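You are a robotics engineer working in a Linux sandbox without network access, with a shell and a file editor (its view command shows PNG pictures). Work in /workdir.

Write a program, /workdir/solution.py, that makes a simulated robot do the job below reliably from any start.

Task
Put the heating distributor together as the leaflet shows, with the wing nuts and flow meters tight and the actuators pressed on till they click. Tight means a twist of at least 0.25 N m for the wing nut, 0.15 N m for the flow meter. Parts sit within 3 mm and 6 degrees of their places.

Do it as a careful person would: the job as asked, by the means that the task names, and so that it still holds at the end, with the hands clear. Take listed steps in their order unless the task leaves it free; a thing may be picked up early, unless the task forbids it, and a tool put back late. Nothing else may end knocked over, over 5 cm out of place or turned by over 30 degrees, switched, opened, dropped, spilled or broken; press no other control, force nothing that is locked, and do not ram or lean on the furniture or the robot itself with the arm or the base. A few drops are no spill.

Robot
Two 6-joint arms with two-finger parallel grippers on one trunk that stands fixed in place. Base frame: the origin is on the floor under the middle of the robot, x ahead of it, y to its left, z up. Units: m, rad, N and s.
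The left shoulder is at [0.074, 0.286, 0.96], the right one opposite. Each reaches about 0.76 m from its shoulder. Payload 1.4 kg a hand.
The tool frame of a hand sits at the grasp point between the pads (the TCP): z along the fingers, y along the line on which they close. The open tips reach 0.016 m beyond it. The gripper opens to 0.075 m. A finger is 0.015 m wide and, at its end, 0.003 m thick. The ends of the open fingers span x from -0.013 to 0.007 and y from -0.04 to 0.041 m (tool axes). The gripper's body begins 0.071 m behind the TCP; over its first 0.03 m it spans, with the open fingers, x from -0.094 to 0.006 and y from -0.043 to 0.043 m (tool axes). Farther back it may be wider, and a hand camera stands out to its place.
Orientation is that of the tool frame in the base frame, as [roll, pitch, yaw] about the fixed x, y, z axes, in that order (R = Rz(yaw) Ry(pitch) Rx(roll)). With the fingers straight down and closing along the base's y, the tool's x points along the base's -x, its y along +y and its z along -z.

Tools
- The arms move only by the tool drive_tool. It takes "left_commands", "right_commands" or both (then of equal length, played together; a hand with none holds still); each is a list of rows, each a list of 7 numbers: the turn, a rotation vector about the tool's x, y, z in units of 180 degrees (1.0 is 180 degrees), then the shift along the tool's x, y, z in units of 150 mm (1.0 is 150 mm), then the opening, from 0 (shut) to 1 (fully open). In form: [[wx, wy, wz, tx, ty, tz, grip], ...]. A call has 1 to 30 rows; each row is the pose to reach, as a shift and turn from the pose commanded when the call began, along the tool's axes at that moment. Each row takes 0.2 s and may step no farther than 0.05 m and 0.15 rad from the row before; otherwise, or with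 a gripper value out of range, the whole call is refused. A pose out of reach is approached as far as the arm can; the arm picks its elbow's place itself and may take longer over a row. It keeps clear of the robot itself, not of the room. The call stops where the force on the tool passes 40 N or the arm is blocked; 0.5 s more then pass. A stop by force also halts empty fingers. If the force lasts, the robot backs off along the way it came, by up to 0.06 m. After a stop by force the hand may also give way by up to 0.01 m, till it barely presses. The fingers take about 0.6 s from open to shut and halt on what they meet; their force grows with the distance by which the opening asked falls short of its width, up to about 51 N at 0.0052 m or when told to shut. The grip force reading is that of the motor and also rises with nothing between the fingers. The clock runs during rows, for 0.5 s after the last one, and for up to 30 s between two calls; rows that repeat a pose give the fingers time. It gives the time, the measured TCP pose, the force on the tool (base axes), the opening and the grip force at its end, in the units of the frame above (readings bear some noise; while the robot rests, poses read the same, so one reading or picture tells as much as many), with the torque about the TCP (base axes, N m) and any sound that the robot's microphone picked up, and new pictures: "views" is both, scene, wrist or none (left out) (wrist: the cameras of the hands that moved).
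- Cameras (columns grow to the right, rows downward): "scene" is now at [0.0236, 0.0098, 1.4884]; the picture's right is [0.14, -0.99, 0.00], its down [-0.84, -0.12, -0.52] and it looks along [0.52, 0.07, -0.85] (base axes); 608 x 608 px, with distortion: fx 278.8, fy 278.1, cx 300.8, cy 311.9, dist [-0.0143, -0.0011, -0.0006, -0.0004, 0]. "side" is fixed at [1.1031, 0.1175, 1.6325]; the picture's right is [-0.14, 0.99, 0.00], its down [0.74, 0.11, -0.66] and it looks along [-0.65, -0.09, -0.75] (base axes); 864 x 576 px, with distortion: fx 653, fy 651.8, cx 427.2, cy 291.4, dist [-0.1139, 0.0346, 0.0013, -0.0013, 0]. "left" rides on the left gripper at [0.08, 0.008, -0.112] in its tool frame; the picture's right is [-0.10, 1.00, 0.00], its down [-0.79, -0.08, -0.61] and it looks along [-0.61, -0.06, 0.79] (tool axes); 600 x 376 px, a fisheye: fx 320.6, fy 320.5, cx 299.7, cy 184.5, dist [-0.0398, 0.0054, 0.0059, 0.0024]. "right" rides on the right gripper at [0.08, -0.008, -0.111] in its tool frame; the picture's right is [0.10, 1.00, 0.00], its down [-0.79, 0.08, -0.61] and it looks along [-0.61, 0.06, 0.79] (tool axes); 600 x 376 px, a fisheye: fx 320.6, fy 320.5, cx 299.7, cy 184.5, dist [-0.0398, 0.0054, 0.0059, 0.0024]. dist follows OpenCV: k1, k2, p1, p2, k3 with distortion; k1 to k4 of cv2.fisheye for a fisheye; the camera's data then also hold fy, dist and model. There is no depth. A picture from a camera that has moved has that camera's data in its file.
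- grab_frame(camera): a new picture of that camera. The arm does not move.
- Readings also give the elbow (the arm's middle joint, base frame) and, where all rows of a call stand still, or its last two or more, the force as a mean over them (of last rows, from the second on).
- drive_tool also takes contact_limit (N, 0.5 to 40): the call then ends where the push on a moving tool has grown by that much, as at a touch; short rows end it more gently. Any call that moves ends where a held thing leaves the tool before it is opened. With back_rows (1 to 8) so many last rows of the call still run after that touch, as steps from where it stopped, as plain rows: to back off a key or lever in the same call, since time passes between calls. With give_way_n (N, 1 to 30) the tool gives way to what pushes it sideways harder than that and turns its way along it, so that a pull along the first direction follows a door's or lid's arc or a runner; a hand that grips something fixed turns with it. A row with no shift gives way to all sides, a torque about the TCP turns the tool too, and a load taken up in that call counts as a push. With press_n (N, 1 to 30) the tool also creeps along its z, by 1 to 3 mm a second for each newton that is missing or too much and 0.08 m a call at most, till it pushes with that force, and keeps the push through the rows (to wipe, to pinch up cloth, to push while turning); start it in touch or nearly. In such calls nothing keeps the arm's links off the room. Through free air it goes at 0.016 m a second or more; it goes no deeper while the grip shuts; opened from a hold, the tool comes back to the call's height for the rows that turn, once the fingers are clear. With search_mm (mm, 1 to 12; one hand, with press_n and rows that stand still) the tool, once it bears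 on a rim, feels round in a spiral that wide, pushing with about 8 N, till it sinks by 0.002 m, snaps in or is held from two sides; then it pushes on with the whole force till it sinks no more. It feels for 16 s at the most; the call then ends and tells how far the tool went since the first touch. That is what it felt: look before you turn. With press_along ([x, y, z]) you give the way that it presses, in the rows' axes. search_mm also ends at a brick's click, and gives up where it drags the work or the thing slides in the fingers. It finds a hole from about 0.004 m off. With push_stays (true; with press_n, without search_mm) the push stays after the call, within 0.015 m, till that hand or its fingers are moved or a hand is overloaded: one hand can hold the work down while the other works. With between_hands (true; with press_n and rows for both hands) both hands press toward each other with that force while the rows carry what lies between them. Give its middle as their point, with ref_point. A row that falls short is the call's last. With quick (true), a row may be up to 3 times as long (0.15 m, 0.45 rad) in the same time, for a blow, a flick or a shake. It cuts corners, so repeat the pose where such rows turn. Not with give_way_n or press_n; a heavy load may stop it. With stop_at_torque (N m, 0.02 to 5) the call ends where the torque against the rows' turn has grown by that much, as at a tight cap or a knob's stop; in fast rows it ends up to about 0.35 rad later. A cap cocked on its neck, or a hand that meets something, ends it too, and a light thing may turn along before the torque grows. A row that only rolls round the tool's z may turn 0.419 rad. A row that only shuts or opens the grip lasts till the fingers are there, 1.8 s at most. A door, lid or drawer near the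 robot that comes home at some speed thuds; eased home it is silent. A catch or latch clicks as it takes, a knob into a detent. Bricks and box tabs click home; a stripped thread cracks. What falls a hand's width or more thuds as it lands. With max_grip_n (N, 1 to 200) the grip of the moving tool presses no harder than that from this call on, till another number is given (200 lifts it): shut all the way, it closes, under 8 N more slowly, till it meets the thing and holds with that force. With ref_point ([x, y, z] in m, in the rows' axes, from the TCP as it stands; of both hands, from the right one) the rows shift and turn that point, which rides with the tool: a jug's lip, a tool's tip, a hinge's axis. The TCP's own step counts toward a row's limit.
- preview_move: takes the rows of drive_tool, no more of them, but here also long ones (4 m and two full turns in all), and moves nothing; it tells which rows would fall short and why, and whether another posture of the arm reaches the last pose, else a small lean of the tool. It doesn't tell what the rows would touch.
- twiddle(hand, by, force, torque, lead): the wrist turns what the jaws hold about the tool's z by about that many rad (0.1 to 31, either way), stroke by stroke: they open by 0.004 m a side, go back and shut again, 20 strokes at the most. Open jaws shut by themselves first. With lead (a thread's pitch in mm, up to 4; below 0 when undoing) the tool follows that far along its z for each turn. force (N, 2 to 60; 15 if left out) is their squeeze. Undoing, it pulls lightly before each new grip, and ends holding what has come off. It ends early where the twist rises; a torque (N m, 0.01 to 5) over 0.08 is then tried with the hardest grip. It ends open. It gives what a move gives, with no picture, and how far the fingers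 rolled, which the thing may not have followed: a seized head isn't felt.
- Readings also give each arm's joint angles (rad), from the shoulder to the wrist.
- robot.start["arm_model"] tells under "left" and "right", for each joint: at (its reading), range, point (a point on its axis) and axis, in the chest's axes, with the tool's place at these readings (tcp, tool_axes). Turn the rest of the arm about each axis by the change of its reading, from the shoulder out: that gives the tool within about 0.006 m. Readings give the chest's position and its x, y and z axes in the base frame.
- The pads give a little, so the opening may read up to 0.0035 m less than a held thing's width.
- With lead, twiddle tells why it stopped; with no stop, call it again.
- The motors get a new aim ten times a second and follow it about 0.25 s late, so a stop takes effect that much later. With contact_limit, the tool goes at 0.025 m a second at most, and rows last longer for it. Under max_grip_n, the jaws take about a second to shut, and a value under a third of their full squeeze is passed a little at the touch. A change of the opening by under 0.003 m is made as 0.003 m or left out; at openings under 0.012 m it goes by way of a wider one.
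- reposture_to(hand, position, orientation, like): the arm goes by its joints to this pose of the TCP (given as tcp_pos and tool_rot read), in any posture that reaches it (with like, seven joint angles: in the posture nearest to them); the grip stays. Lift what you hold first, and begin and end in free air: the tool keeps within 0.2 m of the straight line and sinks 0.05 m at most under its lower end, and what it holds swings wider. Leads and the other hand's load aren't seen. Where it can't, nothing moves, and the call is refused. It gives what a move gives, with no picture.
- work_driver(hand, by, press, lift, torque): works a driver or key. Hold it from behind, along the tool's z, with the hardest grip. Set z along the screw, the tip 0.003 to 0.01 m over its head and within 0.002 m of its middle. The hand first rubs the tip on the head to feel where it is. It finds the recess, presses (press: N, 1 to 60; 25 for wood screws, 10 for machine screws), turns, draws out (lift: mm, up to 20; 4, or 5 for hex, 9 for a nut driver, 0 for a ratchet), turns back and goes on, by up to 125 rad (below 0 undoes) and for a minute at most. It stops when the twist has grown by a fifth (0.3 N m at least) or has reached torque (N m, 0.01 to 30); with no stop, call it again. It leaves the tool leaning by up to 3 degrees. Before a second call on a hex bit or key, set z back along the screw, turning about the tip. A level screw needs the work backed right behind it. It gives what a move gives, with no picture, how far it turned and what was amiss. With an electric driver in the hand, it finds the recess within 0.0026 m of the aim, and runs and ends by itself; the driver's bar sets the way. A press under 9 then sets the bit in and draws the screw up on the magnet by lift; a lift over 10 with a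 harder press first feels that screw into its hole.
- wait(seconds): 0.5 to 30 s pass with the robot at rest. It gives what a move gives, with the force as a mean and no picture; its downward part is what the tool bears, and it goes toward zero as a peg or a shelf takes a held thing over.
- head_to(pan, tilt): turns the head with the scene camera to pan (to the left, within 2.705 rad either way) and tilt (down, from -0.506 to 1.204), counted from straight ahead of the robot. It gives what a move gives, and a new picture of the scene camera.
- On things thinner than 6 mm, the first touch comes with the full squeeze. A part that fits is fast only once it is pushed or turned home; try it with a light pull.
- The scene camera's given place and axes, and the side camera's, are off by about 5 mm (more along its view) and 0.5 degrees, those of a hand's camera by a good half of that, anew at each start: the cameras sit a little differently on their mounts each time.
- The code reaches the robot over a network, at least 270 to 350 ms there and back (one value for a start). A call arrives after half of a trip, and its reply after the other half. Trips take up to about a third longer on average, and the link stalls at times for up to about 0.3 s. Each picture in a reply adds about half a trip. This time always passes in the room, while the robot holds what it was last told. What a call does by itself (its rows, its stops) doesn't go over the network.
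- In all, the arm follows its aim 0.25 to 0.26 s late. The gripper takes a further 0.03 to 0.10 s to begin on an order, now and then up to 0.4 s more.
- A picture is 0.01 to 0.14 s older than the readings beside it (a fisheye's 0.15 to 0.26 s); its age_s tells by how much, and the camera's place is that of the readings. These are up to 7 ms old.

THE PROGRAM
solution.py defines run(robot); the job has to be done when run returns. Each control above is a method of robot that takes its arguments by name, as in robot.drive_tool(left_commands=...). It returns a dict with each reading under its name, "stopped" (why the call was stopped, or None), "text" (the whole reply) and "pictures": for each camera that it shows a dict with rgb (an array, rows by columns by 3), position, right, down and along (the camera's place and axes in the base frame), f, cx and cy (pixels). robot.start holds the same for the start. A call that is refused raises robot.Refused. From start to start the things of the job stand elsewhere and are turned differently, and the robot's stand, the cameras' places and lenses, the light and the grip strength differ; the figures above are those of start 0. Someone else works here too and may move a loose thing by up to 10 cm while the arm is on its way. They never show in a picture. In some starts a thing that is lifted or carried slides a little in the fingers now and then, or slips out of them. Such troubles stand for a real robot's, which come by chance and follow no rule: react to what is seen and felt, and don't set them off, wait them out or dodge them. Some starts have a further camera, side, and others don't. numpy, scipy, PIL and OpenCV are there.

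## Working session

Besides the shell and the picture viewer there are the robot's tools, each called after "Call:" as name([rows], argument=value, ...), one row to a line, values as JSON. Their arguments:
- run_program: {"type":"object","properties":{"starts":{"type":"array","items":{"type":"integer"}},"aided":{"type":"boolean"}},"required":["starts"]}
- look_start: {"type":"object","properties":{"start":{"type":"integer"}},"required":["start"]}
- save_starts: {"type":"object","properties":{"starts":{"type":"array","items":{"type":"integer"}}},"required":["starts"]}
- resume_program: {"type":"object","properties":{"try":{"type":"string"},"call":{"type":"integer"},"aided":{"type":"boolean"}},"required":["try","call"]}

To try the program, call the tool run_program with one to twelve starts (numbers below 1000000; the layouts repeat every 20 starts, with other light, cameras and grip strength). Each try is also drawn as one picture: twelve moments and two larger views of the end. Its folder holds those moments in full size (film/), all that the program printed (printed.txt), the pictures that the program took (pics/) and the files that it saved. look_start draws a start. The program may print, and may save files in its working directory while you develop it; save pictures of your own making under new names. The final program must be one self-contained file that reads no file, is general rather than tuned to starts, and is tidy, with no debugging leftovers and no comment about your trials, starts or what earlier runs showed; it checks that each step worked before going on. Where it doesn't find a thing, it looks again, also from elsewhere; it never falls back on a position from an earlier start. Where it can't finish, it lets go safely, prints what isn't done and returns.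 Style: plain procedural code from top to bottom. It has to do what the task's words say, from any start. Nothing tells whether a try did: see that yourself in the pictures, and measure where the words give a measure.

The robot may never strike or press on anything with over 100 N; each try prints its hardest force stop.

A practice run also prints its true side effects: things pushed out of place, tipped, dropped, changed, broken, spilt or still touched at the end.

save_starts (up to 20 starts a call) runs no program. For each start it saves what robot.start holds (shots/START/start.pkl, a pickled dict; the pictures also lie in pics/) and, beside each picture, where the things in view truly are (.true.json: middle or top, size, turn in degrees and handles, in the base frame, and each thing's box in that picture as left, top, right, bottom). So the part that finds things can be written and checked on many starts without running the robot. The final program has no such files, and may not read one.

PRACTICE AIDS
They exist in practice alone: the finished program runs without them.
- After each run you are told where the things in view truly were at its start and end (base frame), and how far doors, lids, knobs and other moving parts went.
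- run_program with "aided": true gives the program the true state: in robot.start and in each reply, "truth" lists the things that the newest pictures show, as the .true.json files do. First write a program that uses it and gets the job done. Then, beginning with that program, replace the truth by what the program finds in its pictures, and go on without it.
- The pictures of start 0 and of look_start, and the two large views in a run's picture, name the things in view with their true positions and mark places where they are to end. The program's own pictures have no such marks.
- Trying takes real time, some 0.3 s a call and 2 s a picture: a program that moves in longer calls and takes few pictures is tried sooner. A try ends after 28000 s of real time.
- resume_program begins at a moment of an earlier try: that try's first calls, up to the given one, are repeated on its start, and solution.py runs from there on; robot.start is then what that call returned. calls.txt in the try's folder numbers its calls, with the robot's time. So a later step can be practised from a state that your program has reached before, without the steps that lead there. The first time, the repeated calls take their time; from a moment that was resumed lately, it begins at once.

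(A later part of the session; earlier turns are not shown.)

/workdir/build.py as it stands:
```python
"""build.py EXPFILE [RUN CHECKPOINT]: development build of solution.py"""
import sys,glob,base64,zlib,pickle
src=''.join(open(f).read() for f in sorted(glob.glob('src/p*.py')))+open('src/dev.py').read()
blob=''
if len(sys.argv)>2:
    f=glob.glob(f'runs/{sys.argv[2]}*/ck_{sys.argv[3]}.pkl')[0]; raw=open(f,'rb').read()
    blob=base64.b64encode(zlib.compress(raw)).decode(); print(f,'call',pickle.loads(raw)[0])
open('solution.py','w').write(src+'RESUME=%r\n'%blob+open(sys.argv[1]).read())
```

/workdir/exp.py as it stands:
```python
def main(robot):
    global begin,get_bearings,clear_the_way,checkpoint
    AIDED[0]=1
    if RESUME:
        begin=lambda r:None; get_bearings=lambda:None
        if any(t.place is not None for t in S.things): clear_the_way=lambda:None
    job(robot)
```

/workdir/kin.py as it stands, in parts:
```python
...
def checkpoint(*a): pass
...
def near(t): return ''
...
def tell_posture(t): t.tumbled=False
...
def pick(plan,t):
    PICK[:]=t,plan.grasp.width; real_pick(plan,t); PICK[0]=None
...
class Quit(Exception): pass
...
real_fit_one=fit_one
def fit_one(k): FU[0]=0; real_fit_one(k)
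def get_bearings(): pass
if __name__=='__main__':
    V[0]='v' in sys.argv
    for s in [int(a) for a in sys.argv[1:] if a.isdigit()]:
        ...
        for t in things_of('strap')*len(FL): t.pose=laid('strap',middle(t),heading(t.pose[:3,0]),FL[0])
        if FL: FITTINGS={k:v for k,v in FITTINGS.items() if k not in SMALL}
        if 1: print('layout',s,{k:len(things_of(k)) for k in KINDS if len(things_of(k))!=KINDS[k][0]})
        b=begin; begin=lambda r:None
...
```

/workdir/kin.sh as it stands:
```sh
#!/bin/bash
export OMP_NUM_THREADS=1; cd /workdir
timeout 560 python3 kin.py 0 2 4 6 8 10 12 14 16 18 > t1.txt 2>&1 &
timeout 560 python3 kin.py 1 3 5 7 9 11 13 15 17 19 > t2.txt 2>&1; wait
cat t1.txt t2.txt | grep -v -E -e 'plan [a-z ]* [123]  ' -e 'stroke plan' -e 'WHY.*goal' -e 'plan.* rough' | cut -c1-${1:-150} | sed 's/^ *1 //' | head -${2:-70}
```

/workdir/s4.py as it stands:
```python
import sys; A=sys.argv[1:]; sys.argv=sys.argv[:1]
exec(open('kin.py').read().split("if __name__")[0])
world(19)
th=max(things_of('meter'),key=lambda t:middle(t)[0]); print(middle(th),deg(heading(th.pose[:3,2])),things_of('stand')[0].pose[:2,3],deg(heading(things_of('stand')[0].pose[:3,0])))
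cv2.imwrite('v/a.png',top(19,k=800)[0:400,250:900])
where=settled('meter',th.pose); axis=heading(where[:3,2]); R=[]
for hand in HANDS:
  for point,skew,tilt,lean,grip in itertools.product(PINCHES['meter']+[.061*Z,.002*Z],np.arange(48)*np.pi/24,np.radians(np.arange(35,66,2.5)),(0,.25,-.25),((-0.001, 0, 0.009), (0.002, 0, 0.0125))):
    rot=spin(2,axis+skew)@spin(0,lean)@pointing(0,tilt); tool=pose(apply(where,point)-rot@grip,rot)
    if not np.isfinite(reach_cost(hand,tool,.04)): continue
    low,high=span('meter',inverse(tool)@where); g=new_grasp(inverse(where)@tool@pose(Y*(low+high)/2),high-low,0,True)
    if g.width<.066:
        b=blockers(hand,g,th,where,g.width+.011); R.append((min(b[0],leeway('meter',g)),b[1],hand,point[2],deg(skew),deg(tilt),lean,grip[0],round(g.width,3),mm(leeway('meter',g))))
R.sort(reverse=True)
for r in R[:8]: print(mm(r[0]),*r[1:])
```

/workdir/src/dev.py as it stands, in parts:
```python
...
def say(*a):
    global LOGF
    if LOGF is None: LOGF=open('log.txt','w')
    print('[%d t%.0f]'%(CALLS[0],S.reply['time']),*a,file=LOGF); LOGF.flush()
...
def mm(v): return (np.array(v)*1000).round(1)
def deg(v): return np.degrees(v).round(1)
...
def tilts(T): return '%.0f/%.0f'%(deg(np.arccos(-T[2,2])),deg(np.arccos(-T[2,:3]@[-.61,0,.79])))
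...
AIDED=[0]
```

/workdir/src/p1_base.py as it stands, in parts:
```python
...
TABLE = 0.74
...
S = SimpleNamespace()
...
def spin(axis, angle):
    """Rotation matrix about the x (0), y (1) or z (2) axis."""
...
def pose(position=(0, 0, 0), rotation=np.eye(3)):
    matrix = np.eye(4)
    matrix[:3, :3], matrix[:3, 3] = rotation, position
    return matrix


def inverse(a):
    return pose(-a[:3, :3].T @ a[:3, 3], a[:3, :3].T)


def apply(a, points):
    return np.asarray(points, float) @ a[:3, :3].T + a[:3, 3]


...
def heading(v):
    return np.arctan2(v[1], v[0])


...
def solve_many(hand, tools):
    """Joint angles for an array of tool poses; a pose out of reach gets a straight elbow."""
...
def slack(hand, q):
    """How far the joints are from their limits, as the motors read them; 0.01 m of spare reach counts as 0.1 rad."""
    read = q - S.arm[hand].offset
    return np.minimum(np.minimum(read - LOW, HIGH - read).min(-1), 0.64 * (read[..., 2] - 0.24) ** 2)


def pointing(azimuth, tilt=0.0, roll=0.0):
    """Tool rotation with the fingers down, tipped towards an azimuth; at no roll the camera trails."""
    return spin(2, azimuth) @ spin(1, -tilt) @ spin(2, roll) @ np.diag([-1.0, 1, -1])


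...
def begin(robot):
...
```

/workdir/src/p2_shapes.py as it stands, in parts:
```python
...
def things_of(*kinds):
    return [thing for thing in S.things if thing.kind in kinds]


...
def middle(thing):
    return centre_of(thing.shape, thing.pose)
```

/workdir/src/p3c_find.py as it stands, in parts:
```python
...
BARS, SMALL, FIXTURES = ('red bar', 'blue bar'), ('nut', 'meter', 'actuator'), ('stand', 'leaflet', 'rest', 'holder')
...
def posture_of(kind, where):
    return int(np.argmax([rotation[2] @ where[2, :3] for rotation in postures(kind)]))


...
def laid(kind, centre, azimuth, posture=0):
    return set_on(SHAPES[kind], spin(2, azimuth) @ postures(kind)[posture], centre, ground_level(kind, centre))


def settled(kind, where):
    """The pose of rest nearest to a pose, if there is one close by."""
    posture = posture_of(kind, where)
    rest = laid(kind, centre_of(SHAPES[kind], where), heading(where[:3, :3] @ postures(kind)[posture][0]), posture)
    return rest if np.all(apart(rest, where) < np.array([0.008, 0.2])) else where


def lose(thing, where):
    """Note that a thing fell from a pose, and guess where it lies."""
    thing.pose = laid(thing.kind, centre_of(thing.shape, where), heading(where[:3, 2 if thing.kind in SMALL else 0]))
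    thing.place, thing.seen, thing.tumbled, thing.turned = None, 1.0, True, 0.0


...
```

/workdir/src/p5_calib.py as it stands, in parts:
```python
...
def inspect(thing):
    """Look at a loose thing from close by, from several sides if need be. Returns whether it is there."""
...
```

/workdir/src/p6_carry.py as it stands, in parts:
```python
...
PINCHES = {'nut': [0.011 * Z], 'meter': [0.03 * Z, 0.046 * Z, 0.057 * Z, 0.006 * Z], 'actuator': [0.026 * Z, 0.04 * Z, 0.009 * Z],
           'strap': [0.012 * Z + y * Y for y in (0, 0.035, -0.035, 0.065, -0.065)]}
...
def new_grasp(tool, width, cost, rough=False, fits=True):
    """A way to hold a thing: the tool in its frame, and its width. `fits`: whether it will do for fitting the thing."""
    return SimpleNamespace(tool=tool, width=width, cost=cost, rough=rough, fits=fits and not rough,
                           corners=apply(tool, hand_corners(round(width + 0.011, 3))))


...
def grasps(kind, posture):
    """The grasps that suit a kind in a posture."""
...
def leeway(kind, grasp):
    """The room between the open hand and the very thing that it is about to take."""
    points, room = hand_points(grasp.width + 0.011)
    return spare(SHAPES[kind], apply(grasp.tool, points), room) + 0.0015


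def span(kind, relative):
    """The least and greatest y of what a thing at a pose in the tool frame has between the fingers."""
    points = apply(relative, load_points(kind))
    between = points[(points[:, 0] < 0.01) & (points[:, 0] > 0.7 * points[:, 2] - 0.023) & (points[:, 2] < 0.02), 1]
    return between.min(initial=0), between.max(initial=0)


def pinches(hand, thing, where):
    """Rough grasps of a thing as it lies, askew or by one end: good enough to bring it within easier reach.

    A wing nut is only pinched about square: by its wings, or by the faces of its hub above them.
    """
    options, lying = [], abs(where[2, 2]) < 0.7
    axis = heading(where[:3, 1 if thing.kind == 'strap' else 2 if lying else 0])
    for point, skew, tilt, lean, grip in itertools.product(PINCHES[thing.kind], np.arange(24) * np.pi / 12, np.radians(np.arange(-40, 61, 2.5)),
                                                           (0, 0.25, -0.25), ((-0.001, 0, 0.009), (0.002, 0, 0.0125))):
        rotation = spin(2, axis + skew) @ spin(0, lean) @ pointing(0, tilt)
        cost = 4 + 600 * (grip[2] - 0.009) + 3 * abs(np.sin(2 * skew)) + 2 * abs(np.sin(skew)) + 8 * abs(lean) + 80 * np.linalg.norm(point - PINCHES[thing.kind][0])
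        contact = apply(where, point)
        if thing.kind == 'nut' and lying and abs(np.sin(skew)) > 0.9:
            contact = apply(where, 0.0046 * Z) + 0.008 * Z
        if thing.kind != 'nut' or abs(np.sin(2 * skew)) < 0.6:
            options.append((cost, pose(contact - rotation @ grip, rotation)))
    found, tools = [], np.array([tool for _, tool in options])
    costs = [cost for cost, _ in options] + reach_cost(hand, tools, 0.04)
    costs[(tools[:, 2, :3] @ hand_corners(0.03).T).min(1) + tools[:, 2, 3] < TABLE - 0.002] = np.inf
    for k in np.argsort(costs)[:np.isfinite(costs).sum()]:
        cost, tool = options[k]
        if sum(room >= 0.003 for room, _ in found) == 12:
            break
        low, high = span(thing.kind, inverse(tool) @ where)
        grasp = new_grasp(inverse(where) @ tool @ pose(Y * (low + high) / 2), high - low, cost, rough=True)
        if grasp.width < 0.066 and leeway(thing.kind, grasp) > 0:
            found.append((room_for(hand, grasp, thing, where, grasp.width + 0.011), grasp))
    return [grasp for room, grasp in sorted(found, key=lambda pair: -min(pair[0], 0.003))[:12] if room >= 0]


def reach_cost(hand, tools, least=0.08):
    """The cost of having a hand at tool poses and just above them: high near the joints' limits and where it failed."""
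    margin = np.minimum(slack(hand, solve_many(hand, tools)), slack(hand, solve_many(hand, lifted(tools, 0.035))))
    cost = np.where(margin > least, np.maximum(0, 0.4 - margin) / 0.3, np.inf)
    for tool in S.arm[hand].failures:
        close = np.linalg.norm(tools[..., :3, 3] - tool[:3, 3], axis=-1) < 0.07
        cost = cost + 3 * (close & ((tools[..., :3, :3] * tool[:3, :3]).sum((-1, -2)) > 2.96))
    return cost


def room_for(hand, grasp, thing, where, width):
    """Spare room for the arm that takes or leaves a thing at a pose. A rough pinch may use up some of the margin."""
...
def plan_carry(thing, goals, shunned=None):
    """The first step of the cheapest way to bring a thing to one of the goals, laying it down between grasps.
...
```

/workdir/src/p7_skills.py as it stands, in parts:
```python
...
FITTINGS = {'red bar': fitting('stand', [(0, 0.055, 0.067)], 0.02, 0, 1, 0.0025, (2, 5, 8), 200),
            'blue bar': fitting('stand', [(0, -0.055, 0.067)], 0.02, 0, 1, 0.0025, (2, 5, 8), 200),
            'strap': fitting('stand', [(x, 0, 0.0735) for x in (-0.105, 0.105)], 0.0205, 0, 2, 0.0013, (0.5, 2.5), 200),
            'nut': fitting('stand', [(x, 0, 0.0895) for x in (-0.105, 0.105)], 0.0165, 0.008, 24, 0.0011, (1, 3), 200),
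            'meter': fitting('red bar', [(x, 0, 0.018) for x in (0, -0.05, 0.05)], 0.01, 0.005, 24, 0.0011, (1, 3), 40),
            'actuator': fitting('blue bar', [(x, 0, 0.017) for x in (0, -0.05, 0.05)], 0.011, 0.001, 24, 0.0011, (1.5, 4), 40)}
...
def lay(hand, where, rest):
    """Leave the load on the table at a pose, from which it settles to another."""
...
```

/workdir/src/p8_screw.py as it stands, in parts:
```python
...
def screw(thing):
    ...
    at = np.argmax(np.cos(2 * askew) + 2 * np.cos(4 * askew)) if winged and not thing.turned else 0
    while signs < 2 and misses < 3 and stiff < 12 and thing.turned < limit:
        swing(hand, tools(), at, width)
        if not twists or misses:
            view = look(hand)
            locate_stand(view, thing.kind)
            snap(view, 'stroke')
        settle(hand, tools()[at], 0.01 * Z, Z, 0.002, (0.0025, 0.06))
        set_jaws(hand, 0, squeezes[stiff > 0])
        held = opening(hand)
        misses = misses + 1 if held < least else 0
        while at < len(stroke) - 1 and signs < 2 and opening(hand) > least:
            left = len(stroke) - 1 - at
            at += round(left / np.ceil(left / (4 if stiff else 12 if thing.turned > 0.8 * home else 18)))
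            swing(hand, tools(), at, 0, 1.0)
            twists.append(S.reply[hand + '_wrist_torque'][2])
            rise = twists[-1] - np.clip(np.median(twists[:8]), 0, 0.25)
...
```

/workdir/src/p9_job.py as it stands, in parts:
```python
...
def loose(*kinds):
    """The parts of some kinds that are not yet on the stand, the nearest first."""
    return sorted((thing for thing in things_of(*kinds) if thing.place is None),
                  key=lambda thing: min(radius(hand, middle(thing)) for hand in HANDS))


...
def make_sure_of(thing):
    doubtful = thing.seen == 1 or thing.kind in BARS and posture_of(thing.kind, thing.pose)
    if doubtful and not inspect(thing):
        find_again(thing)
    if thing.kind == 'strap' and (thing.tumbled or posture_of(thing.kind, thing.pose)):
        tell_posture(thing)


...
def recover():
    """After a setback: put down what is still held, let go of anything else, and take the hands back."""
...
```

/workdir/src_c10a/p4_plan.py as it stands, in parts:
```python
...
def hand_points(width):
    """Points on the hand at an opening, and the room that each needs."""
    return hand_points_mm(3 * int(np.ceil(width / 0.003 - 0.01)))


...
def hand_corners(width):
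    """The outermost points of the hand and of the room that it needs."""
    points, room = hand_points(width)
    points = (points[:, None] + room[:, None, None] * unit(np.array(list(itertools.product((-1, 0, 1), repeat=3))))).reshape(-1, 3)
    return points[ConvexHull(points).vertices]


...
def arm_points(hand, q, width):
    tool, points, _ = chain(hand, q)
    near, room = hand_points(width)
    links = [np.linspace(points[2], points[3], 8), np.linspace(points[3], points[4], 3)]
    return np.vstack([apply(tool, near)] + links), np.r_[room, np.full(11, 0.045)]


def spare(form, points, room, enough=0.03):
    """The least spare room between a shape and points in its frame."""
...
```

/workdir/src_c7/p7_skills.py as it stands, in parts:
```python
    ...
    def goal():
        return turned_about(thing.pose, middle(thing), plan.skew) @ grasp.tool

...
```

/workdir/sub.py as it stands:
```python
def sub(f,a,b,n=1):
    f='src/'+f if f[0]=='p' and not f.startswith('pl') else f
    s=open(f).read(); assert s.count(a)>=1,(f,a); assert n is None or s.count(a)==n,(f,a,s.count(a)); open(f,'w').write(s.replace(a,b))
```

```bash
cd /workdir && cat t1.txt | head -50; python3 - <<'E'
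exec(open('sub.py').read())
sub('kin.py',"        if FL: FITTINGS={k:v for k,v in FITTINGS.items() if k not in SMALL}\n","")
sub('kin.py',"def fit_one(k): FU[0]=0; real_fit_one(k)","def fit_one(k):\n    FU[0]=0\n    if k=='nut' and('f1' in sys.argv or 'f2' in sys.argv): raise Quit()\n    real_fit_one(k)")
E
export OMP_NUM_THREADS=1; (timeout 400 python3 kin.py f2 0 1 2 3 4 5 | grep -v -e 'plan [a-z]* bar' -e QUIT -e 'aside [^s]' | cut -c1-140 > t1.txt &) ; timeout 400 python3 kin.py f1 0 1 2 3 4 5 | grep -v -e 'plan [a-z]* bar' -e QUIT -e 'aside [^s]' | cut -c1-140 > t2.txt; sleep 15; head -45 t2.txt; head -45 t1.txt
```

```text
layout 0 {}
  [0 4s] aside strap left False [0.3877 0.2507 0.8048]
  [54 7s] plan strap left 1  0.022 [-0. -3. 21.] 0.0 20/58 -> 20/58 [0.54   0.165  0.8135] 4.2
  [72 15s] plan strap left 2  0.022 [-0. 82. -1.] 0.0 50/88 -> 81/44 [0.4    0.1138 0.7978] 18.6
  [88 16s] plan strap right 1  0.022 [-0.  1. 21.] 0.0 30/68 -> 30/68 [ 0.54   -0.045   0.8135] 6.1
  end 108 calls 16 s
layout 1 {'holder': 0}
  [38 10s] plan strap right 2  0.022 [-0. 79. -2.] 0.0 35/73 -> 79/42 [ 0.4228 -0.2594  0.8103] 16.0
  [56 11s] plan strap right 1  0.022 [-0. -3. 21.] 0.0 20/58 -> 20/58 [ 0.5206 -0.102   0.8135] 4.2
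  [74 21s] plan strap left 2  0.022 [-0. 78. -3.] 0.0 30/68 -> 84/46 [0.31   0.1345 0.8103] 21.0
  [90 22s] plan strap left 1  0.022 [-0. -4. 21.] 0.0 15/53 -> 15/53 [0.4914 0.106  0.8135] 4.1
  end 109 calls 22 s
layout 2 {}
  [89 12s] plan strap right 3  0.022 [-0. 81. -2.] 0.0 45/83 -> 78/40 [ 0.6277 -0.2507  0.8048] 21.6
  [107 15s] plan strap right 2  0.022 [ 0.  1. 20.] 0.0 40/78 -> 40/78 [0.37 0.22 0.74] 10.5
  [126 15s] plan strap left 1  0.022 [-0. -4. 21.] 0.0 15/53 -> 15/53 [0.5354 0.309  0.8135] 4.1
  [144 21s] plan strap left 2  0.022 [-0. 81. -2.] 0.0 45/83 -> 86/49 [0.3831 0.2773 0.7978] 16.3
  [159 22s] plan strap left 1  0.022 [ 0. -2. 21.] 0.0 25/63 -> 25/63 [0.5646 0.101  0.8135] 5.3
  end 178 calls 22 s
layout 3 {'holder': 0}
  [53 12s] plan strap left 2  0.022 [-0. 75. -2.] -0.0 30/8 -> 84/122 [ 0.4755 -0.06    0.8103] 16.1
  [71 14s] plan strap left 1  0.022 [-0. -3. 21.] 0.0 20/58 -> 20/58 [0.5102 0.3106 0.8135] 4.2
  [91 21s] plan strap left 2  0.022 [-0. 82. -1.] 0.0 50/88 -> 81/44 [0.3531 0.3227 0.7978] 14.4
  [107 22s] plan strap left 1  0.022 [-0. -4. 21.] 0.0 15/53 -> 15/53 [0.4918 0.1014 0.8135] 4.1
  end 125 calls 22 s
layout 4 {}
  [69 26s] plan strap right 2  0.022 [-0. 82. -1.] 0.0 50/88 -> 81/44 [ 0.4    -0.0738  0.7978] 14.9
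  [86 27s] plan strap left 1  0.022 [ 0.  3. 21.] 0.0 20/58 -> 20/58 [0.457  0.156  0.8135] 4.4
   WHY strap start [0.37 0.22] r0.32 0 0 []
   WHY strap goal [0.67 0.16] r0.62 49 12 [('2.6', 'stand', 'left', '46/79', 0.022), ('2.6', 'stand', 'left', '26/49', 0.022)]
  [125 58s] drag strap left 0/38 3 [ 0. 60.  0.]
  [137 82s] plan strap right 2  0.022 [-0. 80. -2.] 0.0 40/78 -> 83/45 [0.3523 0.1307 0.8048] 39.8
  [157 87s] plan strap left 1  0.022 [ 5.  3. 23.] 25.8 32/61 -> 32/61 [0.667  0.156  0.8135] 22.0
  end 176 calls 87 s
layout 5 {}
  [47 9s] aside strap left False [0.2572 0.5794 0.8103]
  [101 20s] plan strap left 2  0.022 [-0. 73. -2.] -0.0 20/18 -> 94/132 [ 0.5955 -0.02    0.8103] 20.5
  [120 21s] plan strap left 1  0.022 [ 0. -0. 20.] 0.0 35/73 -> 35/73 [0.44   0.465  0.8135] 6.2
  [141 22s] plan strap left 1  0.022 [-0. -6. 20.] 0.0 0/38 -> 0/38 [0.44   0.255  0.8135] 4.0
  end 160 calls 22 s
layout 19 {}
  [0 4s] aside meter right True [ 0.476  -0.3123  0.7531]
  [16 8s] drag meter left 48/58 3 [ 0.  26.9  0. ]
  [27 10s] aside meter left True [0.446  0.0723 0.7531]
  [43 11s] plan red bar left 1  0.027 [-1. -3. 34.] 0.0 40/78 -> 40/78 [0.645 0.11  0.807] 14.1
  [61 12s] plan blue bar left 1  0.034 [-15.   0.   7.] 0.0 10/48 -> 10/48 [0.535 0.11  0.807] 5.7
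  [80 12s] plan strap left 1  0.022 [ 0. -2. 21.] 0.0 25/63 -> 25/63 [0.59   0.215  0.8135] 4.9
  [99 13s] plan strap left 1  0.022 [ 0.  2. 20.] 0.0 45/83 -> 45/83 [0.59   0.005  0.8135] 7.1
  [117 14s] plan nut left 2  0.041 [-0. 10. 18.] -0.0 25/63 -> 36/4 [ 0.4256 -0.0225  0.744 ] 16.1
  [136 15s] plan nut left 1  0.016 [ 3. -0. 18.] 0.0 25/63 -> 25/63 [0.59   0.215  0.8375] 4.9
  [155 15s] stroke plan nut left 140.0 ['44', '44', '44', '44', '44', '44', '44', '44'] 0.0
  [254 17s] plan nut right 2  0.041 [ 0.  8. 17.] 0.0 15/23 -> 46/84 [ 0.4249 -0.02    0.744 ] 16.0
  [271 17s] plan nut left 1  0.016 [ 6. -0. 18.] 0.0 40/78 -> 40/78 [0.59   0.005  0.8375] 6.4
  [290 19s] stroke plan nut right 120.0 ['64', '64', '64', '64', '64', '64', '64'] 0.0
  [387 23s] plan meter right 1  0.026 [ 0.  7. 31.] 0.0 35/4 -> 55/93 [0.645 0.06  0.83 ] 9.8
  [409 23s] stroke plan meter left 75.0 ['54', '54', '54', '54'] 0.0
EXC [<FrameSummary file src/p9_job.py, line 156 in fit_one>, <FrameSummary file src/p8_screw.py, line 102 in screw>] tuple indices must be i
  end 420 calls 23 s
layout 4 {}
  [0 4s] aside meter right True [ 0.6377 -0.244   0.7531]
  [15 7s] aside meter right True [ 0.564  -0.1277  0.7531]
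  [30 8s] plan red bar left 1  0.027 [ 0.  4. 35.] 0.0 25/13 -> 25/13 [0.562 0.101 0.807] 9.6
  [50 9s] plan blue bar left 1  0.027 [ -0. -10.  34.] 0.0 5/33 -> 5/33 [0.562 0.211 0.807] 9.5
  [69 9s] plan strap left 1  0.022 [-0.  3. 20.] 0.0 30/8 -> 30/8 [0.457  0.156  0.8135] 4.3
  [87 14s] plan strap left 1  0.022 [ 5.  3. 23.] 25.8 32/61 -> 32/61 [0.667  0.156  0.8135] 22.0
  [105 16s] plan nut right 2  0.041 [ 0.  8. 16.] 0.0 10/28 -> 51/89 [ 0.3956 -0.0575  0.744 ] 9.7
  [122 17s] plan nut left 1  0.016 [ 0. -0. 18.] 0.0 15/53 -> 15/53 [0.457  0.156  0.8375] 4.1
  [141 18s] stroke plan nut left 180.0 ['0/', '0/', '0/', '0/', '0/', '0/', '0/', '0/', '0/', '0/'] 0.0
  [263 19s] plan nut right 2  0.041 [-0.  8. 21.] -0.0 45/83 -> 31/8 [ 0.3987 -0.0577  0.742 ] 11.8
  [280 20s] plan nut left 1  0.016 [-7.  0. 17.] 0.0 45/83 -> 45/83 [0.667  0.156  0.8375] 6.8
  [299 21s] stroke plan nut left 120.0 ['58', '48', '51', '51', '51', '58', '58'] -7.2
  [393 29s] plan meter right 2  0.026 [-0.  8. 28.] -0.0 15/53 -> 15/53 [ 0.4277 -0.036   0.7531] 10.6
  [411 30s] plan meter left 1  0.026 [-0.  8. 31.] -0.0 35/73 -> 55/18 [0.612 0.101 0.83 ] 6.2
  [436 31s] stroke plan meter left 110.0 ['48', '48', '48', '48', '48', '48'] 0.0
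EXC [<FrameSummary file src/p9_job.py, line 156 in fit_one>, <FrameSummary file src/p8_screw.py, line 102 in screw>] tuple indices must be i
  end 446 calls 31 s
```

```bash
cd /workdir && sed -i 's/squeezes\[stiff > 0\]/squeezes[bool(stiff)]/' src/p8_screw.py && cat > s6.py <<'E'
exec(open('s4.py').read().split("cv2.imwrite")[0])
where=settled('meter',th.pose); t0=time.process_time()
G=pinches('left',th,where); print(len(G),time.process_time()-t0)
for g in G: print(mm(room_for('left',g,th,where,g.width+.011)),mm(g.width),tilts(where@g.tool),mm(g.tool[:3,3]),round(g.cost,1),reach_cost('left',where@g.tool,.04), (where[2,:3]@g.corners.T).min()+where[2,3]-TABLE)
p=plan_carry(th,[],np.array([[.6,.1,.8]])); print(p and p.cost)
E
OMP_NUM_THREADS=1 python3 s6.py | cut -c1-150; head -40 t1.txt | cut -c1-130
```

```text
[0.725  0.049  0.7531] 149.0 [0.59 0.11] -90.0
1 1.249753551
1.7 20.7 47/83 [ 2.9 10.3 63.9] 13.9 inf 0.002556309464926798
None
layout 0 {}
  [0 4s] aside strap left False [0.3881 0.22   0.7896]
  [54 7s] plan strap left 1  0.022 [-0. -3. 21.] 0.0 20/58 -> 20/58 [0.54   0.165  0.8135] 4.2
  [73 14s] plan strap left 2  0.015 [-9. 79.  8.] -90.0 30/8 -> 71/95 [ 0.3609 -0.0357  0.7896] 15.3
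  [91 15s] plan strap right 1  0.022 [-0.  1. 21.] 0.0 30/68 -> 30/68 [ 0.54   -0.045   0.8135] 5.4
  end 109 calls 15 s
layout 1 {'holder': 0}
  [38 11s] plan strap right 2  0.015 [-10.  80.   8.] 90.0 35/73 -> 68/52 [ 0.3881 -0.18    0.7896] 12.9
  [56 12s] plan strap right 1  0.022 [-0. -3. 21.] 0.0 20/58 -> 20/58 [ 0.5206 -0.102   0.8135] 4.2
  [75 33s] plan strap left 2  0.015 [-10.  76.   8.] 90.0 10/48 -> 82/56 [0.4262 0.42   0.7978] 17.7
  [92 33s] plan strap left 1  0.022 [-0. -4. 21.] 0.0 15/53 -> 15/53 [0.4914 0.106  0.8135] 4.1
  end 110 calls 34 s
layout 2 {}
  [89 10s] plan strap right 2  0.015 [-9. 80.  8.] 90.0 40/78 -> 66/51 [0.3791 0.2357 0.7896] 14.1
  [108 11s] plan strap left 1  0.022 [-0. -4. 21.] 0.0 15/53 -> 15/53 [0.5354 0.309  0.8135] 4.1
  [126 19s] plan strap left 2  0.015 [-10.  80.   8.] 90.0 35/73 -> 68/52 [0.4157 0.0509 0.7896] 14.8
  [142 20s] plan strap left 1  0.022 [ 0. -2. 21.] 0.0 25/63 -> 25/63 [0.5646 0.101  0.8135] 5.3
  end 160 calls 20 s
layout 3 {'holder': 0}
  [53 11s] plan strap left 2  0.015 [-9. 80.  8.] -90.0 35/4 -> 68/92 [0.3309 0.3243 0.7896] 12.6
  [68 12s] plan strap left 1  0.022 [ 0.  4. 21.] 0.0 10/48 -> 10/48 [0.5102 0.3106 0.8135] 4.1
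  [86 20s] plan strap left 2  0.015 [-9. 80.  8.] 90.0 40/78 -> 66/51 [ 0.4457 -0.0291  0.7896] 12.8
  [105 21s] plan strap left 1  0.022 [-0. -4. 21.] 0.0 15/53 -> 15/53 [0.4918 0.1014 0.8135] 4.1
  end 126 calls 21 s
layout 4 {}
  [69 18s] plan strap right 2  0.015 [-10.  77.   8.] 90.0 20/58 -> 77/57 [0.4781 0.02   0.7896] 23.5
  [89 20s] plan strap left 1  0.022 [-0. -4. 21.] 0.0 15/53 -> 15/53 [0.457  0.156  0.8135] 6.6
  [107 94s] plan strap right 2  0.015 [-8. 81.  8.] 90.0 50/88 -> 60/50 [ 0.4091 -0.0443  0.7896] 31.7
  [123 98s] plan strap left 1  0.022 [ 4. -7. 22.] -25.8 26/41 -> 26/41 [0.667  0.156  0.8135] 21.4
  end 144 calls 99 s
layout 5 {}
  [47 9s] aside strap left False [ 0.5591 -0.1157  0.7896]
  [104 18s] plan strap left 2  0.015 [-9. 77.  8.] -90.0 20/18 -> 77/101 [ 0.3243 -0.1091  0.7896] 13.2
  [123 19s] plan strap left 1  0.022 [-0. -6. 20.] 0.0 0/38 -> 0/38 [0.44   0.255  0.8135] 4.0
  [144 19s] plan strap left 1  0.022 [ 0.  1. 20.] 0.0 40/78 -> 40/78 [0.44   0.465  0.8135] 7.3
  end 163 calls 20 s
', '51', '51', '58', '58'] -7.2
  [393 29s] plan meter right 2  0.026 [-0.  8. 28.] -0.0 15/53 -> 15/53 [ 0.4277 -0.036   0.7531] 10.6
  [411 30s] plan meter left 1  0.026 [-0.  8. 31.] -0.0 35/73 -> 55/18 [0.612 0.101 0.83 ] 6.2
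  [436 31s] stroke plan meter left 110.0 ['48', '48', '48', '48', '48', '48'] 0.0
```

```bash
cd /workdir && cat > s7.py <<'E'
exec(open('s4.py').read().split("cv2.imwrite")[0])
where=settled('meter',th.pose); axis=heading(where[:3,2]); R=[]; hand='left'
for point,skew,tilt,lean,grip in itertools.product([.057*Z,.061*Z],np.radians(np.arange(150,240,5)),np.radians(np.arange(38,56,1)),(0,.12,-.12,.25,-.25,.4,-.4),((-0.001, 0, 0.009), (0.002, 0, 0.0125),(-.003,0,.012))):
    rot=spin(2,axis+skew)@spin(0,lean)@pointing(0,tilt); tool=pose(apply(where,point)-rot@grip,rot)
    if slack(hand,solve_many(hand,tool))<.01: continue
    low,high=span('meter',inverse(tool)@where); g=new_grasp(inverse(where)@tool@pose(Y*(low+high)/2),high-low,0,False)
    q=solve_many(hand,where@g.tool); sl=slack(hand,q)
    if g.width<.066 and sl>.025:
        pts,room=arm_points(hand,q,g.width+.011); st=things_of('stand')[0]; n=len(hand_points(g.width+.011)[0]); fi=room<.006
        a=spare(st.shape,apply(inverse(st.pose),pts[fi]),room[fi]); b=spare(st.shape,apply(inverse(st.pose),pts[~fi]),room[~fi]); c=(pts[:,2]-room).min()-TABLE
        R.append((min(a,b,c+.002),'fing',mm(a),'body',mm(b),'tab',mm(c),'slack %.3f'%sl,point[2],deg(skew),deg(tilt),lean,grip[0],round(g.width,3)))
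R.sort(reverse=True); print(len(R))
for r in R[:6]: print(*r[1:])
for r in [r for r in R if float(r[7][6:])>.05][:6]: print(*r[1:])
for r in [r for r in R if r[-2]==-.001][:4]: print(*r[1:])
E
OMP_NUM_THREADS=1 timeout 500 python3 s7.py | cut -c1-150
```

```text
[0.725  0.049  0.7531] 149.0 [0.59 0.11] -90.0
4791
fing 0.2 body 0.2 tab 4.7 slack 0.029 0.057 210.0 47.0 -0.12 0.002 0.021
fing 0.4 body 0.2 tab 4.6 slack 0.047 0.057 205.0 47.0 -0.12 0.002 0.02
fing 0.1 body 0.2 tab 4.8 slack 0.054 0.057 200.0 47.0 -0.12 0.002 0.019
fing 0.0 body -0.3 tab 2.4 slack 0.057 0.057 200.0 46.0 -0.25 0.002 0.019
fing 1.0 body -0.3 tab 2.7 slack 0.026 0.057 195.0 46.0 -0.25 0.002 0.018
fing -0.4 body 4.5 tab 3.0 slack 0.025 0.061 200.0 44.0 -0.25 0.002 0.015
fing 0.1 body 0.2 tab 4.8 slack 0.054 0.057 200.0 47.0 -0.12 0.002 0.019
fing 0.0 body -0.3 tab 2.4 slack 0.057 0.057 200.0 46.0 -0.25 0.002 0.019
fing -0.6 body 2.1 tab 3.0 slack 0.061 0.061 200.0 45.0 -0.25 0.002 0.015
fing -0.9 body -0.4 tab 3.0 slack 0.096 0.061 200.0 46.0 -0.25 0.002 0.015
fing -1.0 body -0.4 tab 3.0 slack 0.065 0.061 195.0 46.0 -0.25 0.002 0.015
fing -1.0 body 2.6 tab 4.9 slack 0.058 0.061 200.0 46.0 -0.12 0.002 0.015
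fing -3.3 body -1.9 tab -2.1 slack 0.032 0.057 205.0 45.0 -0.25 -0.001 0.022
fing -3.5 body -1.7 tab 0.4 slack 0.050 0.061 200.0 46.0 -0.12 -0.001 0.019
fing -3.7 body -1.6 tab 0.3 slack 0.042 0.061 205.0 46.0 -0.12 -0.001 0.02
fing -3.8 body -1.9 tab -1.7 slack 0.054 0.061 200.0 45.0 -0.25 -0.001 0.019
```

```bash
cd /workdir && python3 - <<'E'
s=open('src/p6_carry.py').read()
a=s.index('def pinches('); b=s.index('def reach_cost(')
new='''def pinches(hand, thing, where):
    """Rough grasps of a thing as it lies, askew or by one end: good enough to bring it within easier reach.

    A wing nut is only pinched about square: by its wings, or by the faces of its hub above them.
    """
    kind, lying, options, found = thing.kind, abs(where[2, 2]) < 0.7, [], []
    angles = np.radians(list(itertools.product(np.arange(0, 360, 5), (0, 7, -7, 14, -14), np.arange(-60, 41, 2))))
    angles = angles[(np.abs(np.sin(2 * angles[:, 0])) < 0.6) | (kind != 'nut')]
    axis, skew = heading(where[:3, 1 if kind == 'strap' else 2 if lying else 0]), np.abs(np.sin(angles[:, :1]))
    tools = np.tile(np.eye(4), (len(angles), 1, 1))
    tools[:, :3, :3] = Rotation.from_euler('ZXY', angles + [axis, 0, 0]).as_matrix() @ pointing(0)
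    awkward = 4 + 3 * np.abs(np.sin(2 * angles[:, 0])) + 2 * skew[:, 0] + 8 * np.abs(angles[:, 1])
    for point, (grip, shallow) in itertools.product(PINCHES[kind], (((-0.001, 0, 0.009), 0), ((0.002, 0, 0.0125), 2))):
        contact = np.where((skew > 0.9) & (kind == 'nut' and lying), apply(where, 0.0046 * Z) + 0.008 * Z, apply(where, point))
        tools[:, :3, 3] = contact - tools[:, :3, :3] @ grip
        costs = awkward + shallow + 80 * np.linalg.norm(point - PINCHES[kind][0])
        order = costs + reach_cost(hand, tools, 0.04)
        above = (tools[:, 2, :3] @ hand_corners(0.03).T).min(1) + tools[:, 2, 3] > TABLE - 0.002
        options += [(order[k], costs[k], tools[k].copy()) for k in np.nonzero(np.isfinite(order) & above)[0]]
    for _, cost, tool in sorted((options[k] for k in S.random.permutation(len(options))[:3000]), key=lambda option: option[0]):
        low, high = span(kind, inverse(tool) @ where)
        grasp = new_grasp(inverse(where) @ tool @ pose(Y * (low + high) / 2), high - low, cost, rough=True)
        if grasp.width < 0.066 and np.isfinite(reach_cost(hand, where @ grasp.tool, 0.04)) and leeway(kind, grasp) > 0:
            found.append((min(0.003, room_for(hand, grasp, thing, where, grasp.width + 0.011)), grasp))
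        if sum(room == 0.003 for room, _ in found) == 12:
            break
    return [grasp for room, grasp in sorted(found, key=lambda pair: -pair[0])[:12] if room >= 0]


'''
open('src/p6_carry.py','w').write(s[:a]+new+s[b:])
E
python3 -c "
exec(open('off.py').read())
print(np.abs(Rotation.from_euler('ZXY',[.3,.2,-.7]).as_matrix()@pointing(0)-spin(2,.3)@spin(0,.2)@pointing(0,.7)).max())"
OMP_NUM_THREADS=1 python3 s6.py | cut -c1-150;  python3 build.py exp.py; ./kin.sh 130 200 | grep -v -e 'aside.*False' -e '^layout' | head -70
```

```text
2.220446049250313e-16
[0.725  0.049  0.7531] 149.0 [0.59 0.11] -90.0
12 1.1231688329999998
2.9 19.1 48/84 [ 1.3 10.1 64.6] 12.7 1.1801764045570484 0.0028777727349282856
1.6 20.0 48/84 [ 2.2 10.2 64.4] 13.3 1.1218985206296554 0.002579215383365585
1.5 21.3 48/84 [ 3.9 10.3 63.6] 14.1 1.1296332133772748 0.002699695352619935
1.5 20.7 48/84 [ 3.1 10.2 64. ] 13.7 1.1049329900443725 0.0026409738768714552
1.4 17.7 48/86 [ 2.6  9.9 64.5] 10.2 1.1456447475228144 0.006767355503623063
0.7 20.6 48/86 [ 4.3 10.  63.7] 12.7 1.155718367387556 0.004629266941328036
0.6 19.9 48/86 [ 3.4  9.9 64.2] 12.3 1.089958371742482 0.004595683176399024
0.6 19.0 48/86 [ 2.5  9.9 64.5] 11.7 1.0661852993097607 0.004743881861222321
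0.6 18.0 48/86 [ 1.6  9.9 64.8] 11.2 1.0844167259410358 0.004708518333041312
0.5 16.8 48/86 [ 0.6  9.8 65. ] 10.5 1.144432791483849 0.0046726657447662134
0.1 15.3 48/86 [ 0.6  9.9 64.9] 8.9 1.155238103712171 0.006767355503623063
0.1 16.6 48/86 [ 1.6  9.9 64.8] 9.5 1.1296596897679807 0.006767355503623063
22.333096923895948
  end 847 calls 44 s
  [19 3s] aside nut right True [ 0.5747 -0.0692  0.7483]
  end 880 calls 48 s
  [0 4s] aside meter right True [ 0.594  -0.2323  0.7531]
  [15 6s] aside meter left True [0.5823 0.324  0.7531]
  end 831 calls 48 s
  [0 4s] aside meter left True [0.368  0.02   0.7531]
  end 818 calls 43 s
  [33 5s] aside meter right True [ 0.522  -0.34    0.7531]
   WHY actuator start [ 0.8  -0.35] r0.74 0 0 []
  [784 38s] drag actuator right 72/76 3 [-57.6  15.4   0. ]
  end 840 calls 41 s
  [19 3s] aside actuator left True [ 0.5427 -0.0731  0.7601]
  end 831 calls 45 s
  end 835 calls 49 s
  end 854 calls 43 s
   WHY nut start [ 0.76 -0.22] r0.71 2 0 [('-23.1', 'actuator', 'right', '60/98', 0.041), ('-23.9', 'actuator', 'right', '55/93', 
  [259 11s] drag nut right 54/62 3 [-52. -30.   0.]
  end 854 calls 34 s
  end 821 calls 33 s
  end 787 calls 47 s
  [0 3s] aside meter right True [ 0.55   -0.052   0.7531]
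  end 843 calls 42 s
  [16 4s] aside meter right True [0.2523 0.044  0.7531]
  end 905 calls 60 s
  [17 4s] aside meter right True [ 0.488  -0.26    0.7531]
  [33 5s] aside actuator right True [ 0.5537 -0.34    0.7601]
   WHY nut start [ 0.8  -0.21] r0.74 0 0 []
  [259 13s] drag nut right 54/62 3 [-58.   15.5   0. ]
  [270 15s] drag nut right 48/58 3 [-60.   0.   0.]
  end 934 calls 39 s
  [16 2s] aside actuator right True [ 0.5931 -0.1573  0.7601]
  [31 5s] aside meter left True [0.402  0.06   0.7531]
  end 844 calls 42 s
  end 788 calls 37 s
  end 791 calls 40 s
  end 877 calls 38 s
src/p9_job.py:99: RuntimeWarning: invalid value encountered in arcsin
  say('plan', kind, plan.hand, plan.steps, 'rough' * plan.grasp.rough, round(plan.grasp.width, 3), mm(plan.grasp.tool[:3, 3]).roun
  end 835 calls 40 s
  [0 2s] aside meter right True [ 0.476  -0.3123  0.7531]
  [16 4s] aside meter left True [0.446  0.0723 0.7531]
  end 801 calls 35 s
```

```bash
cd /workdir && cp exp.py exp_full.py && cat > exp_flip.py <<'E'
def main(robot):
    global track
    AIDED[0]=1
    begin(robot); get_bearings(); checkpoint('cal')
    real=track
    for way,th in zip((1,2),loose('strap')):
      try:
        make_sure_of(th); inspect(th); tell_posture(th)
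        th.pose=laid('strap',middle(th),heading(th.pose[:3,0]),way)
        track=lambda v,t:True
        for g in grasps('strap',2): g.width=.022
        plan=plan_carry(th,[],np.array([[2.,2,2]]))
        say('LIE',way,plan and (plan.hand,tilts(plan.goal@plan.grasp.tool)))
        if plan: pick(plan,th); lay(plan.hand,plan.goal,plan.rest)
        track=real
        for g in grasps('strap',2): g.width=.015
        th.pose=laid('strap',middle(th),heading(th.pose[:3,1])-np.pi/2); lose(th,th.pose)
        for k in range(4):
            make_sure_of(th); say('NOW',posture_of('strap',th.pose),middle(th),deg(heading(th.pose[:3,1]))-90,near(th))
            if not posture_of('strap',th.pose): break
            plan=plan_carry(th,[],np.array([[2.,2,2]]))
            say('FLIP',plan and (plan.hand,tilts(th.pose@plan.grasp.tool),tilts(plan.goal@plan.grasp.tool),deg(np.arccos(plan.goal[2,2]))))
            try: pick(plan,th); lay(plan.hand,plan.goal,plan.rest)
            except Setback as e: say('SETBACK',e); recover()
      except Setback as e: say('SETBACK',e); track=real; recover()
E
python3 build.py exp_flip.py
```

```text
(no output)
```

Call:
run_program(starts=[1,3], aided=true)

```text
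start 1: the program ran to its end; ended at 307 s after 105 calls; force stops 0; side effects: none; picture: runs/044_start1/film.png
truly, at the start (base frame, m): distributor stand middle [0.506, 0.002, 0.793], turned 98.0 degrees; red flow bar middle [0.44, 0.266, 0.788], turned 13.0 degrees; blue return bar middle [0.42, 0.352, 0.788], turned 13.0 degrees; clamp strap middle [0.341, 0.109, 0.747], turned 8.0 degrees; clamp strap middle [0.313, -0.132, 0.747], turned 168.0 degrees; wing nut middle [0.306, -0.266, 0.748], turned 21.0 degrees; wing nut middle [0.351, -0.002, 0.748], turned -17.0 degrees; flow meter middle [0.519, -0.41, 0.753], turned 127.0 degrees; valve actuator middle [0.53, -0.237, 0.76], turned -68.0 degrees; flow meter middle [0.489, -0.342, 0.753], turned 81.0 degrees; valve actuator middle [0.313, -0.335, 0.76], turned 135.0 degrees; flow meter middle [0.361, -0.425, 0.753], turned 47.0 degrees; valve actuator middle [0.68, -0.329, 0.76], turned 3.0 degrees; thumb screw middle [0.35, -0.545, 0.762], turned -90.0 degrees; thumb screw middle [0.35, -0.587, 0.762], turned -90.0 degrees; thumb screw middle [0.35, -0.629, 0.762], turned -90.0 degrees
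truly, at the end (base frame, m): distributor stand middle [0.506, 0.002, 0.793], turned 98.0 degrees; red flow bar middle [0.44, 0.266, 0.788], turned 13.0 degrees; blue return bar middle [0.42, 0.352, 0.788], turned 13.0 degrees; clamp strap middle [0.341, 0.109, 0.747], turned 8.0 degrees; clamp strap middle [0.333, -0.181, 0.747], turned -1.0 degrees; wing nut middle [0.295, -0.26, 0.751], turned -4.0 degrees; wing nut middle [0.351, -0.002, 0.748], turned -17.0 degrees; flow meter middle [0.519, -0.41, 0.753], turned 127.0 degrees; valve actuator middle [0.53, -0.237, 0.76], turned -68.0 degrees; flow meter middle [0.489, -0.342, 0.753], turned 81.0 degrees; valve actuator middle [0.313, -0.335, 0.76], turned 135.0 degrees; flow meter middle [0.361, -0.425, 0.753], turned 47.0 degrees; valve actuator middle [0.68, -0.329, 0.76], turned 3.0 degrees; meter holder middle [0.442, -0.283, 0.751], turned -88.0 degrees; thumb screw middle [0.35, -0.545, 0.762], turned -90.0 degrees; thumb screw middle [0.35, -0.587, 0.762], turned -90.0 degrees
Traceback (most recent call last):
  File "solution.py", line 2343, in run
    main(robot)
    ~~~~^^^^^^^
  File "solution.py", line 2385, in main
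    try: pick(plan,th); lay(plan.hand,plan.goal,plan.rest)
         ~~~~^^^^^^^^^
  File "solution.py", line 1694, in pick
    hand, grasp, arm = plan.hand, plan.grasp, S.arm[plan.hand]
                       ^^^^^^^^^
AttributeError: 'NoneType' object has no attribute 'hand'

start 3: the program ran to its end; ended at 370 s after 116 calls; force stops 0; side effects: none; picture: runs/044_start3/film.png
truly, at the start (base frame, m): distributor stand middle [0.501, 0.206, 0.793], turned -95.0 degrees; red flow bar middle [0.504, 0.489, 0.788], turned -6.0 degrees; blue return bar middle [0.512, 0.576, 0.788], turned -6.0 degrees; clamp strap middle [0.311, 0.328, 0.747], turned 0.0 degrees; clamp strap middle [0.318, 0.123, 0.747], turned 14.0 degrees; wing nut middle [0.361, -0.117, 0.748], turned 90.0 degrees; wing nut middle [0.309, -0.204, 0.748], turned -174.0 degrees; flow meter middle [0.62, 0.01, 0.753], turned -172.0 degrees; valve actuator middle [0.7, -0.149, 0.76], turned -124.0 degrees; flow meter middle [0.61, -0.121, 0.753], turned -19.0 degrees; valve actuator middle [0.52, -0.232, 0.76], turned -53.0 degrees; flow meter middle [0.333, -0.007, 0.753], turned 63.0 degrees; valve actuator middle [0.426, -0.228, 0.76], turned 126.0 degrees; thumb screw middle [0.35, -0.429, 0.762], turned -90.0 degrees; thumb screw middle [0.35, -0.471, 0.762], turned -90.0 degrees; thumb screw middle [0.35, -0.387, 0.762], turned -90.0 degrees
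truly, at the end (base frame, m): distributor stand middle [0.501, 0.206, 0.793], turned -95.0 degrees; red flow bar middle [0.504, 0.489, 0.788], turned -6.0 degrees; blue return bar middle [0.512, 0.576, 0.788], turned -6.0 degrees; clamp strap middle [0.311, 0.328, 0.747], turned 0.0 degrees; clamp strap middle [0.356, 0.156, 0.751], turned 157.0 degrees; wing nut middle [0.361, -0.117, 0.748], turned 90.0 degrees; wing nut middle [0.309, -0.204, 0.748], turned -174.0 degrees; flow meter middle [0.62, 0.01, 0.753], turned -172.0 degrees; valve actuator middle [0.7, -0.149, 0.76], turned -124.0 degrees; flow meter middle [0.61, -0.121, 0.753], turned -19.0 degrees; valve actuator middle [0.52, -0.232, 0.76], turned -53.0 degrees; flow meter middle [0.333, -0.007, 0.753], turned 63.0 degrees; valve actuator middle [0.426, -0.228, 0.76], turned 126.0 degrees; meter holder middle [0.445, -0.08, 0.751], turned -90.0 degrees; thumb screw middle [0.35, -0.471, 0.762], turned -90.0 degrees; blanking plug middle [0.35, -0.527, 0.748], turned -90.0 degrees
Traceback (most recent call last):
  File "solution.py", line 2343, in run
    main(robot)
    ~~~~^^^^^^^
  File "solution.py", line 2385, in main
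    try: pick(plan,th); lay(plan.hand,plan.goal,plan.rest)
         ~~~~^^^^^^^^^
  File "solution.py", line 1694, in pick
    hand, grasp, arm = plan.hand, plan.grasp, S.arm[plan.hand]
                       ^^^^^^^^^
AttributeError: 'NoneType' object has no attribute 'hand'
```

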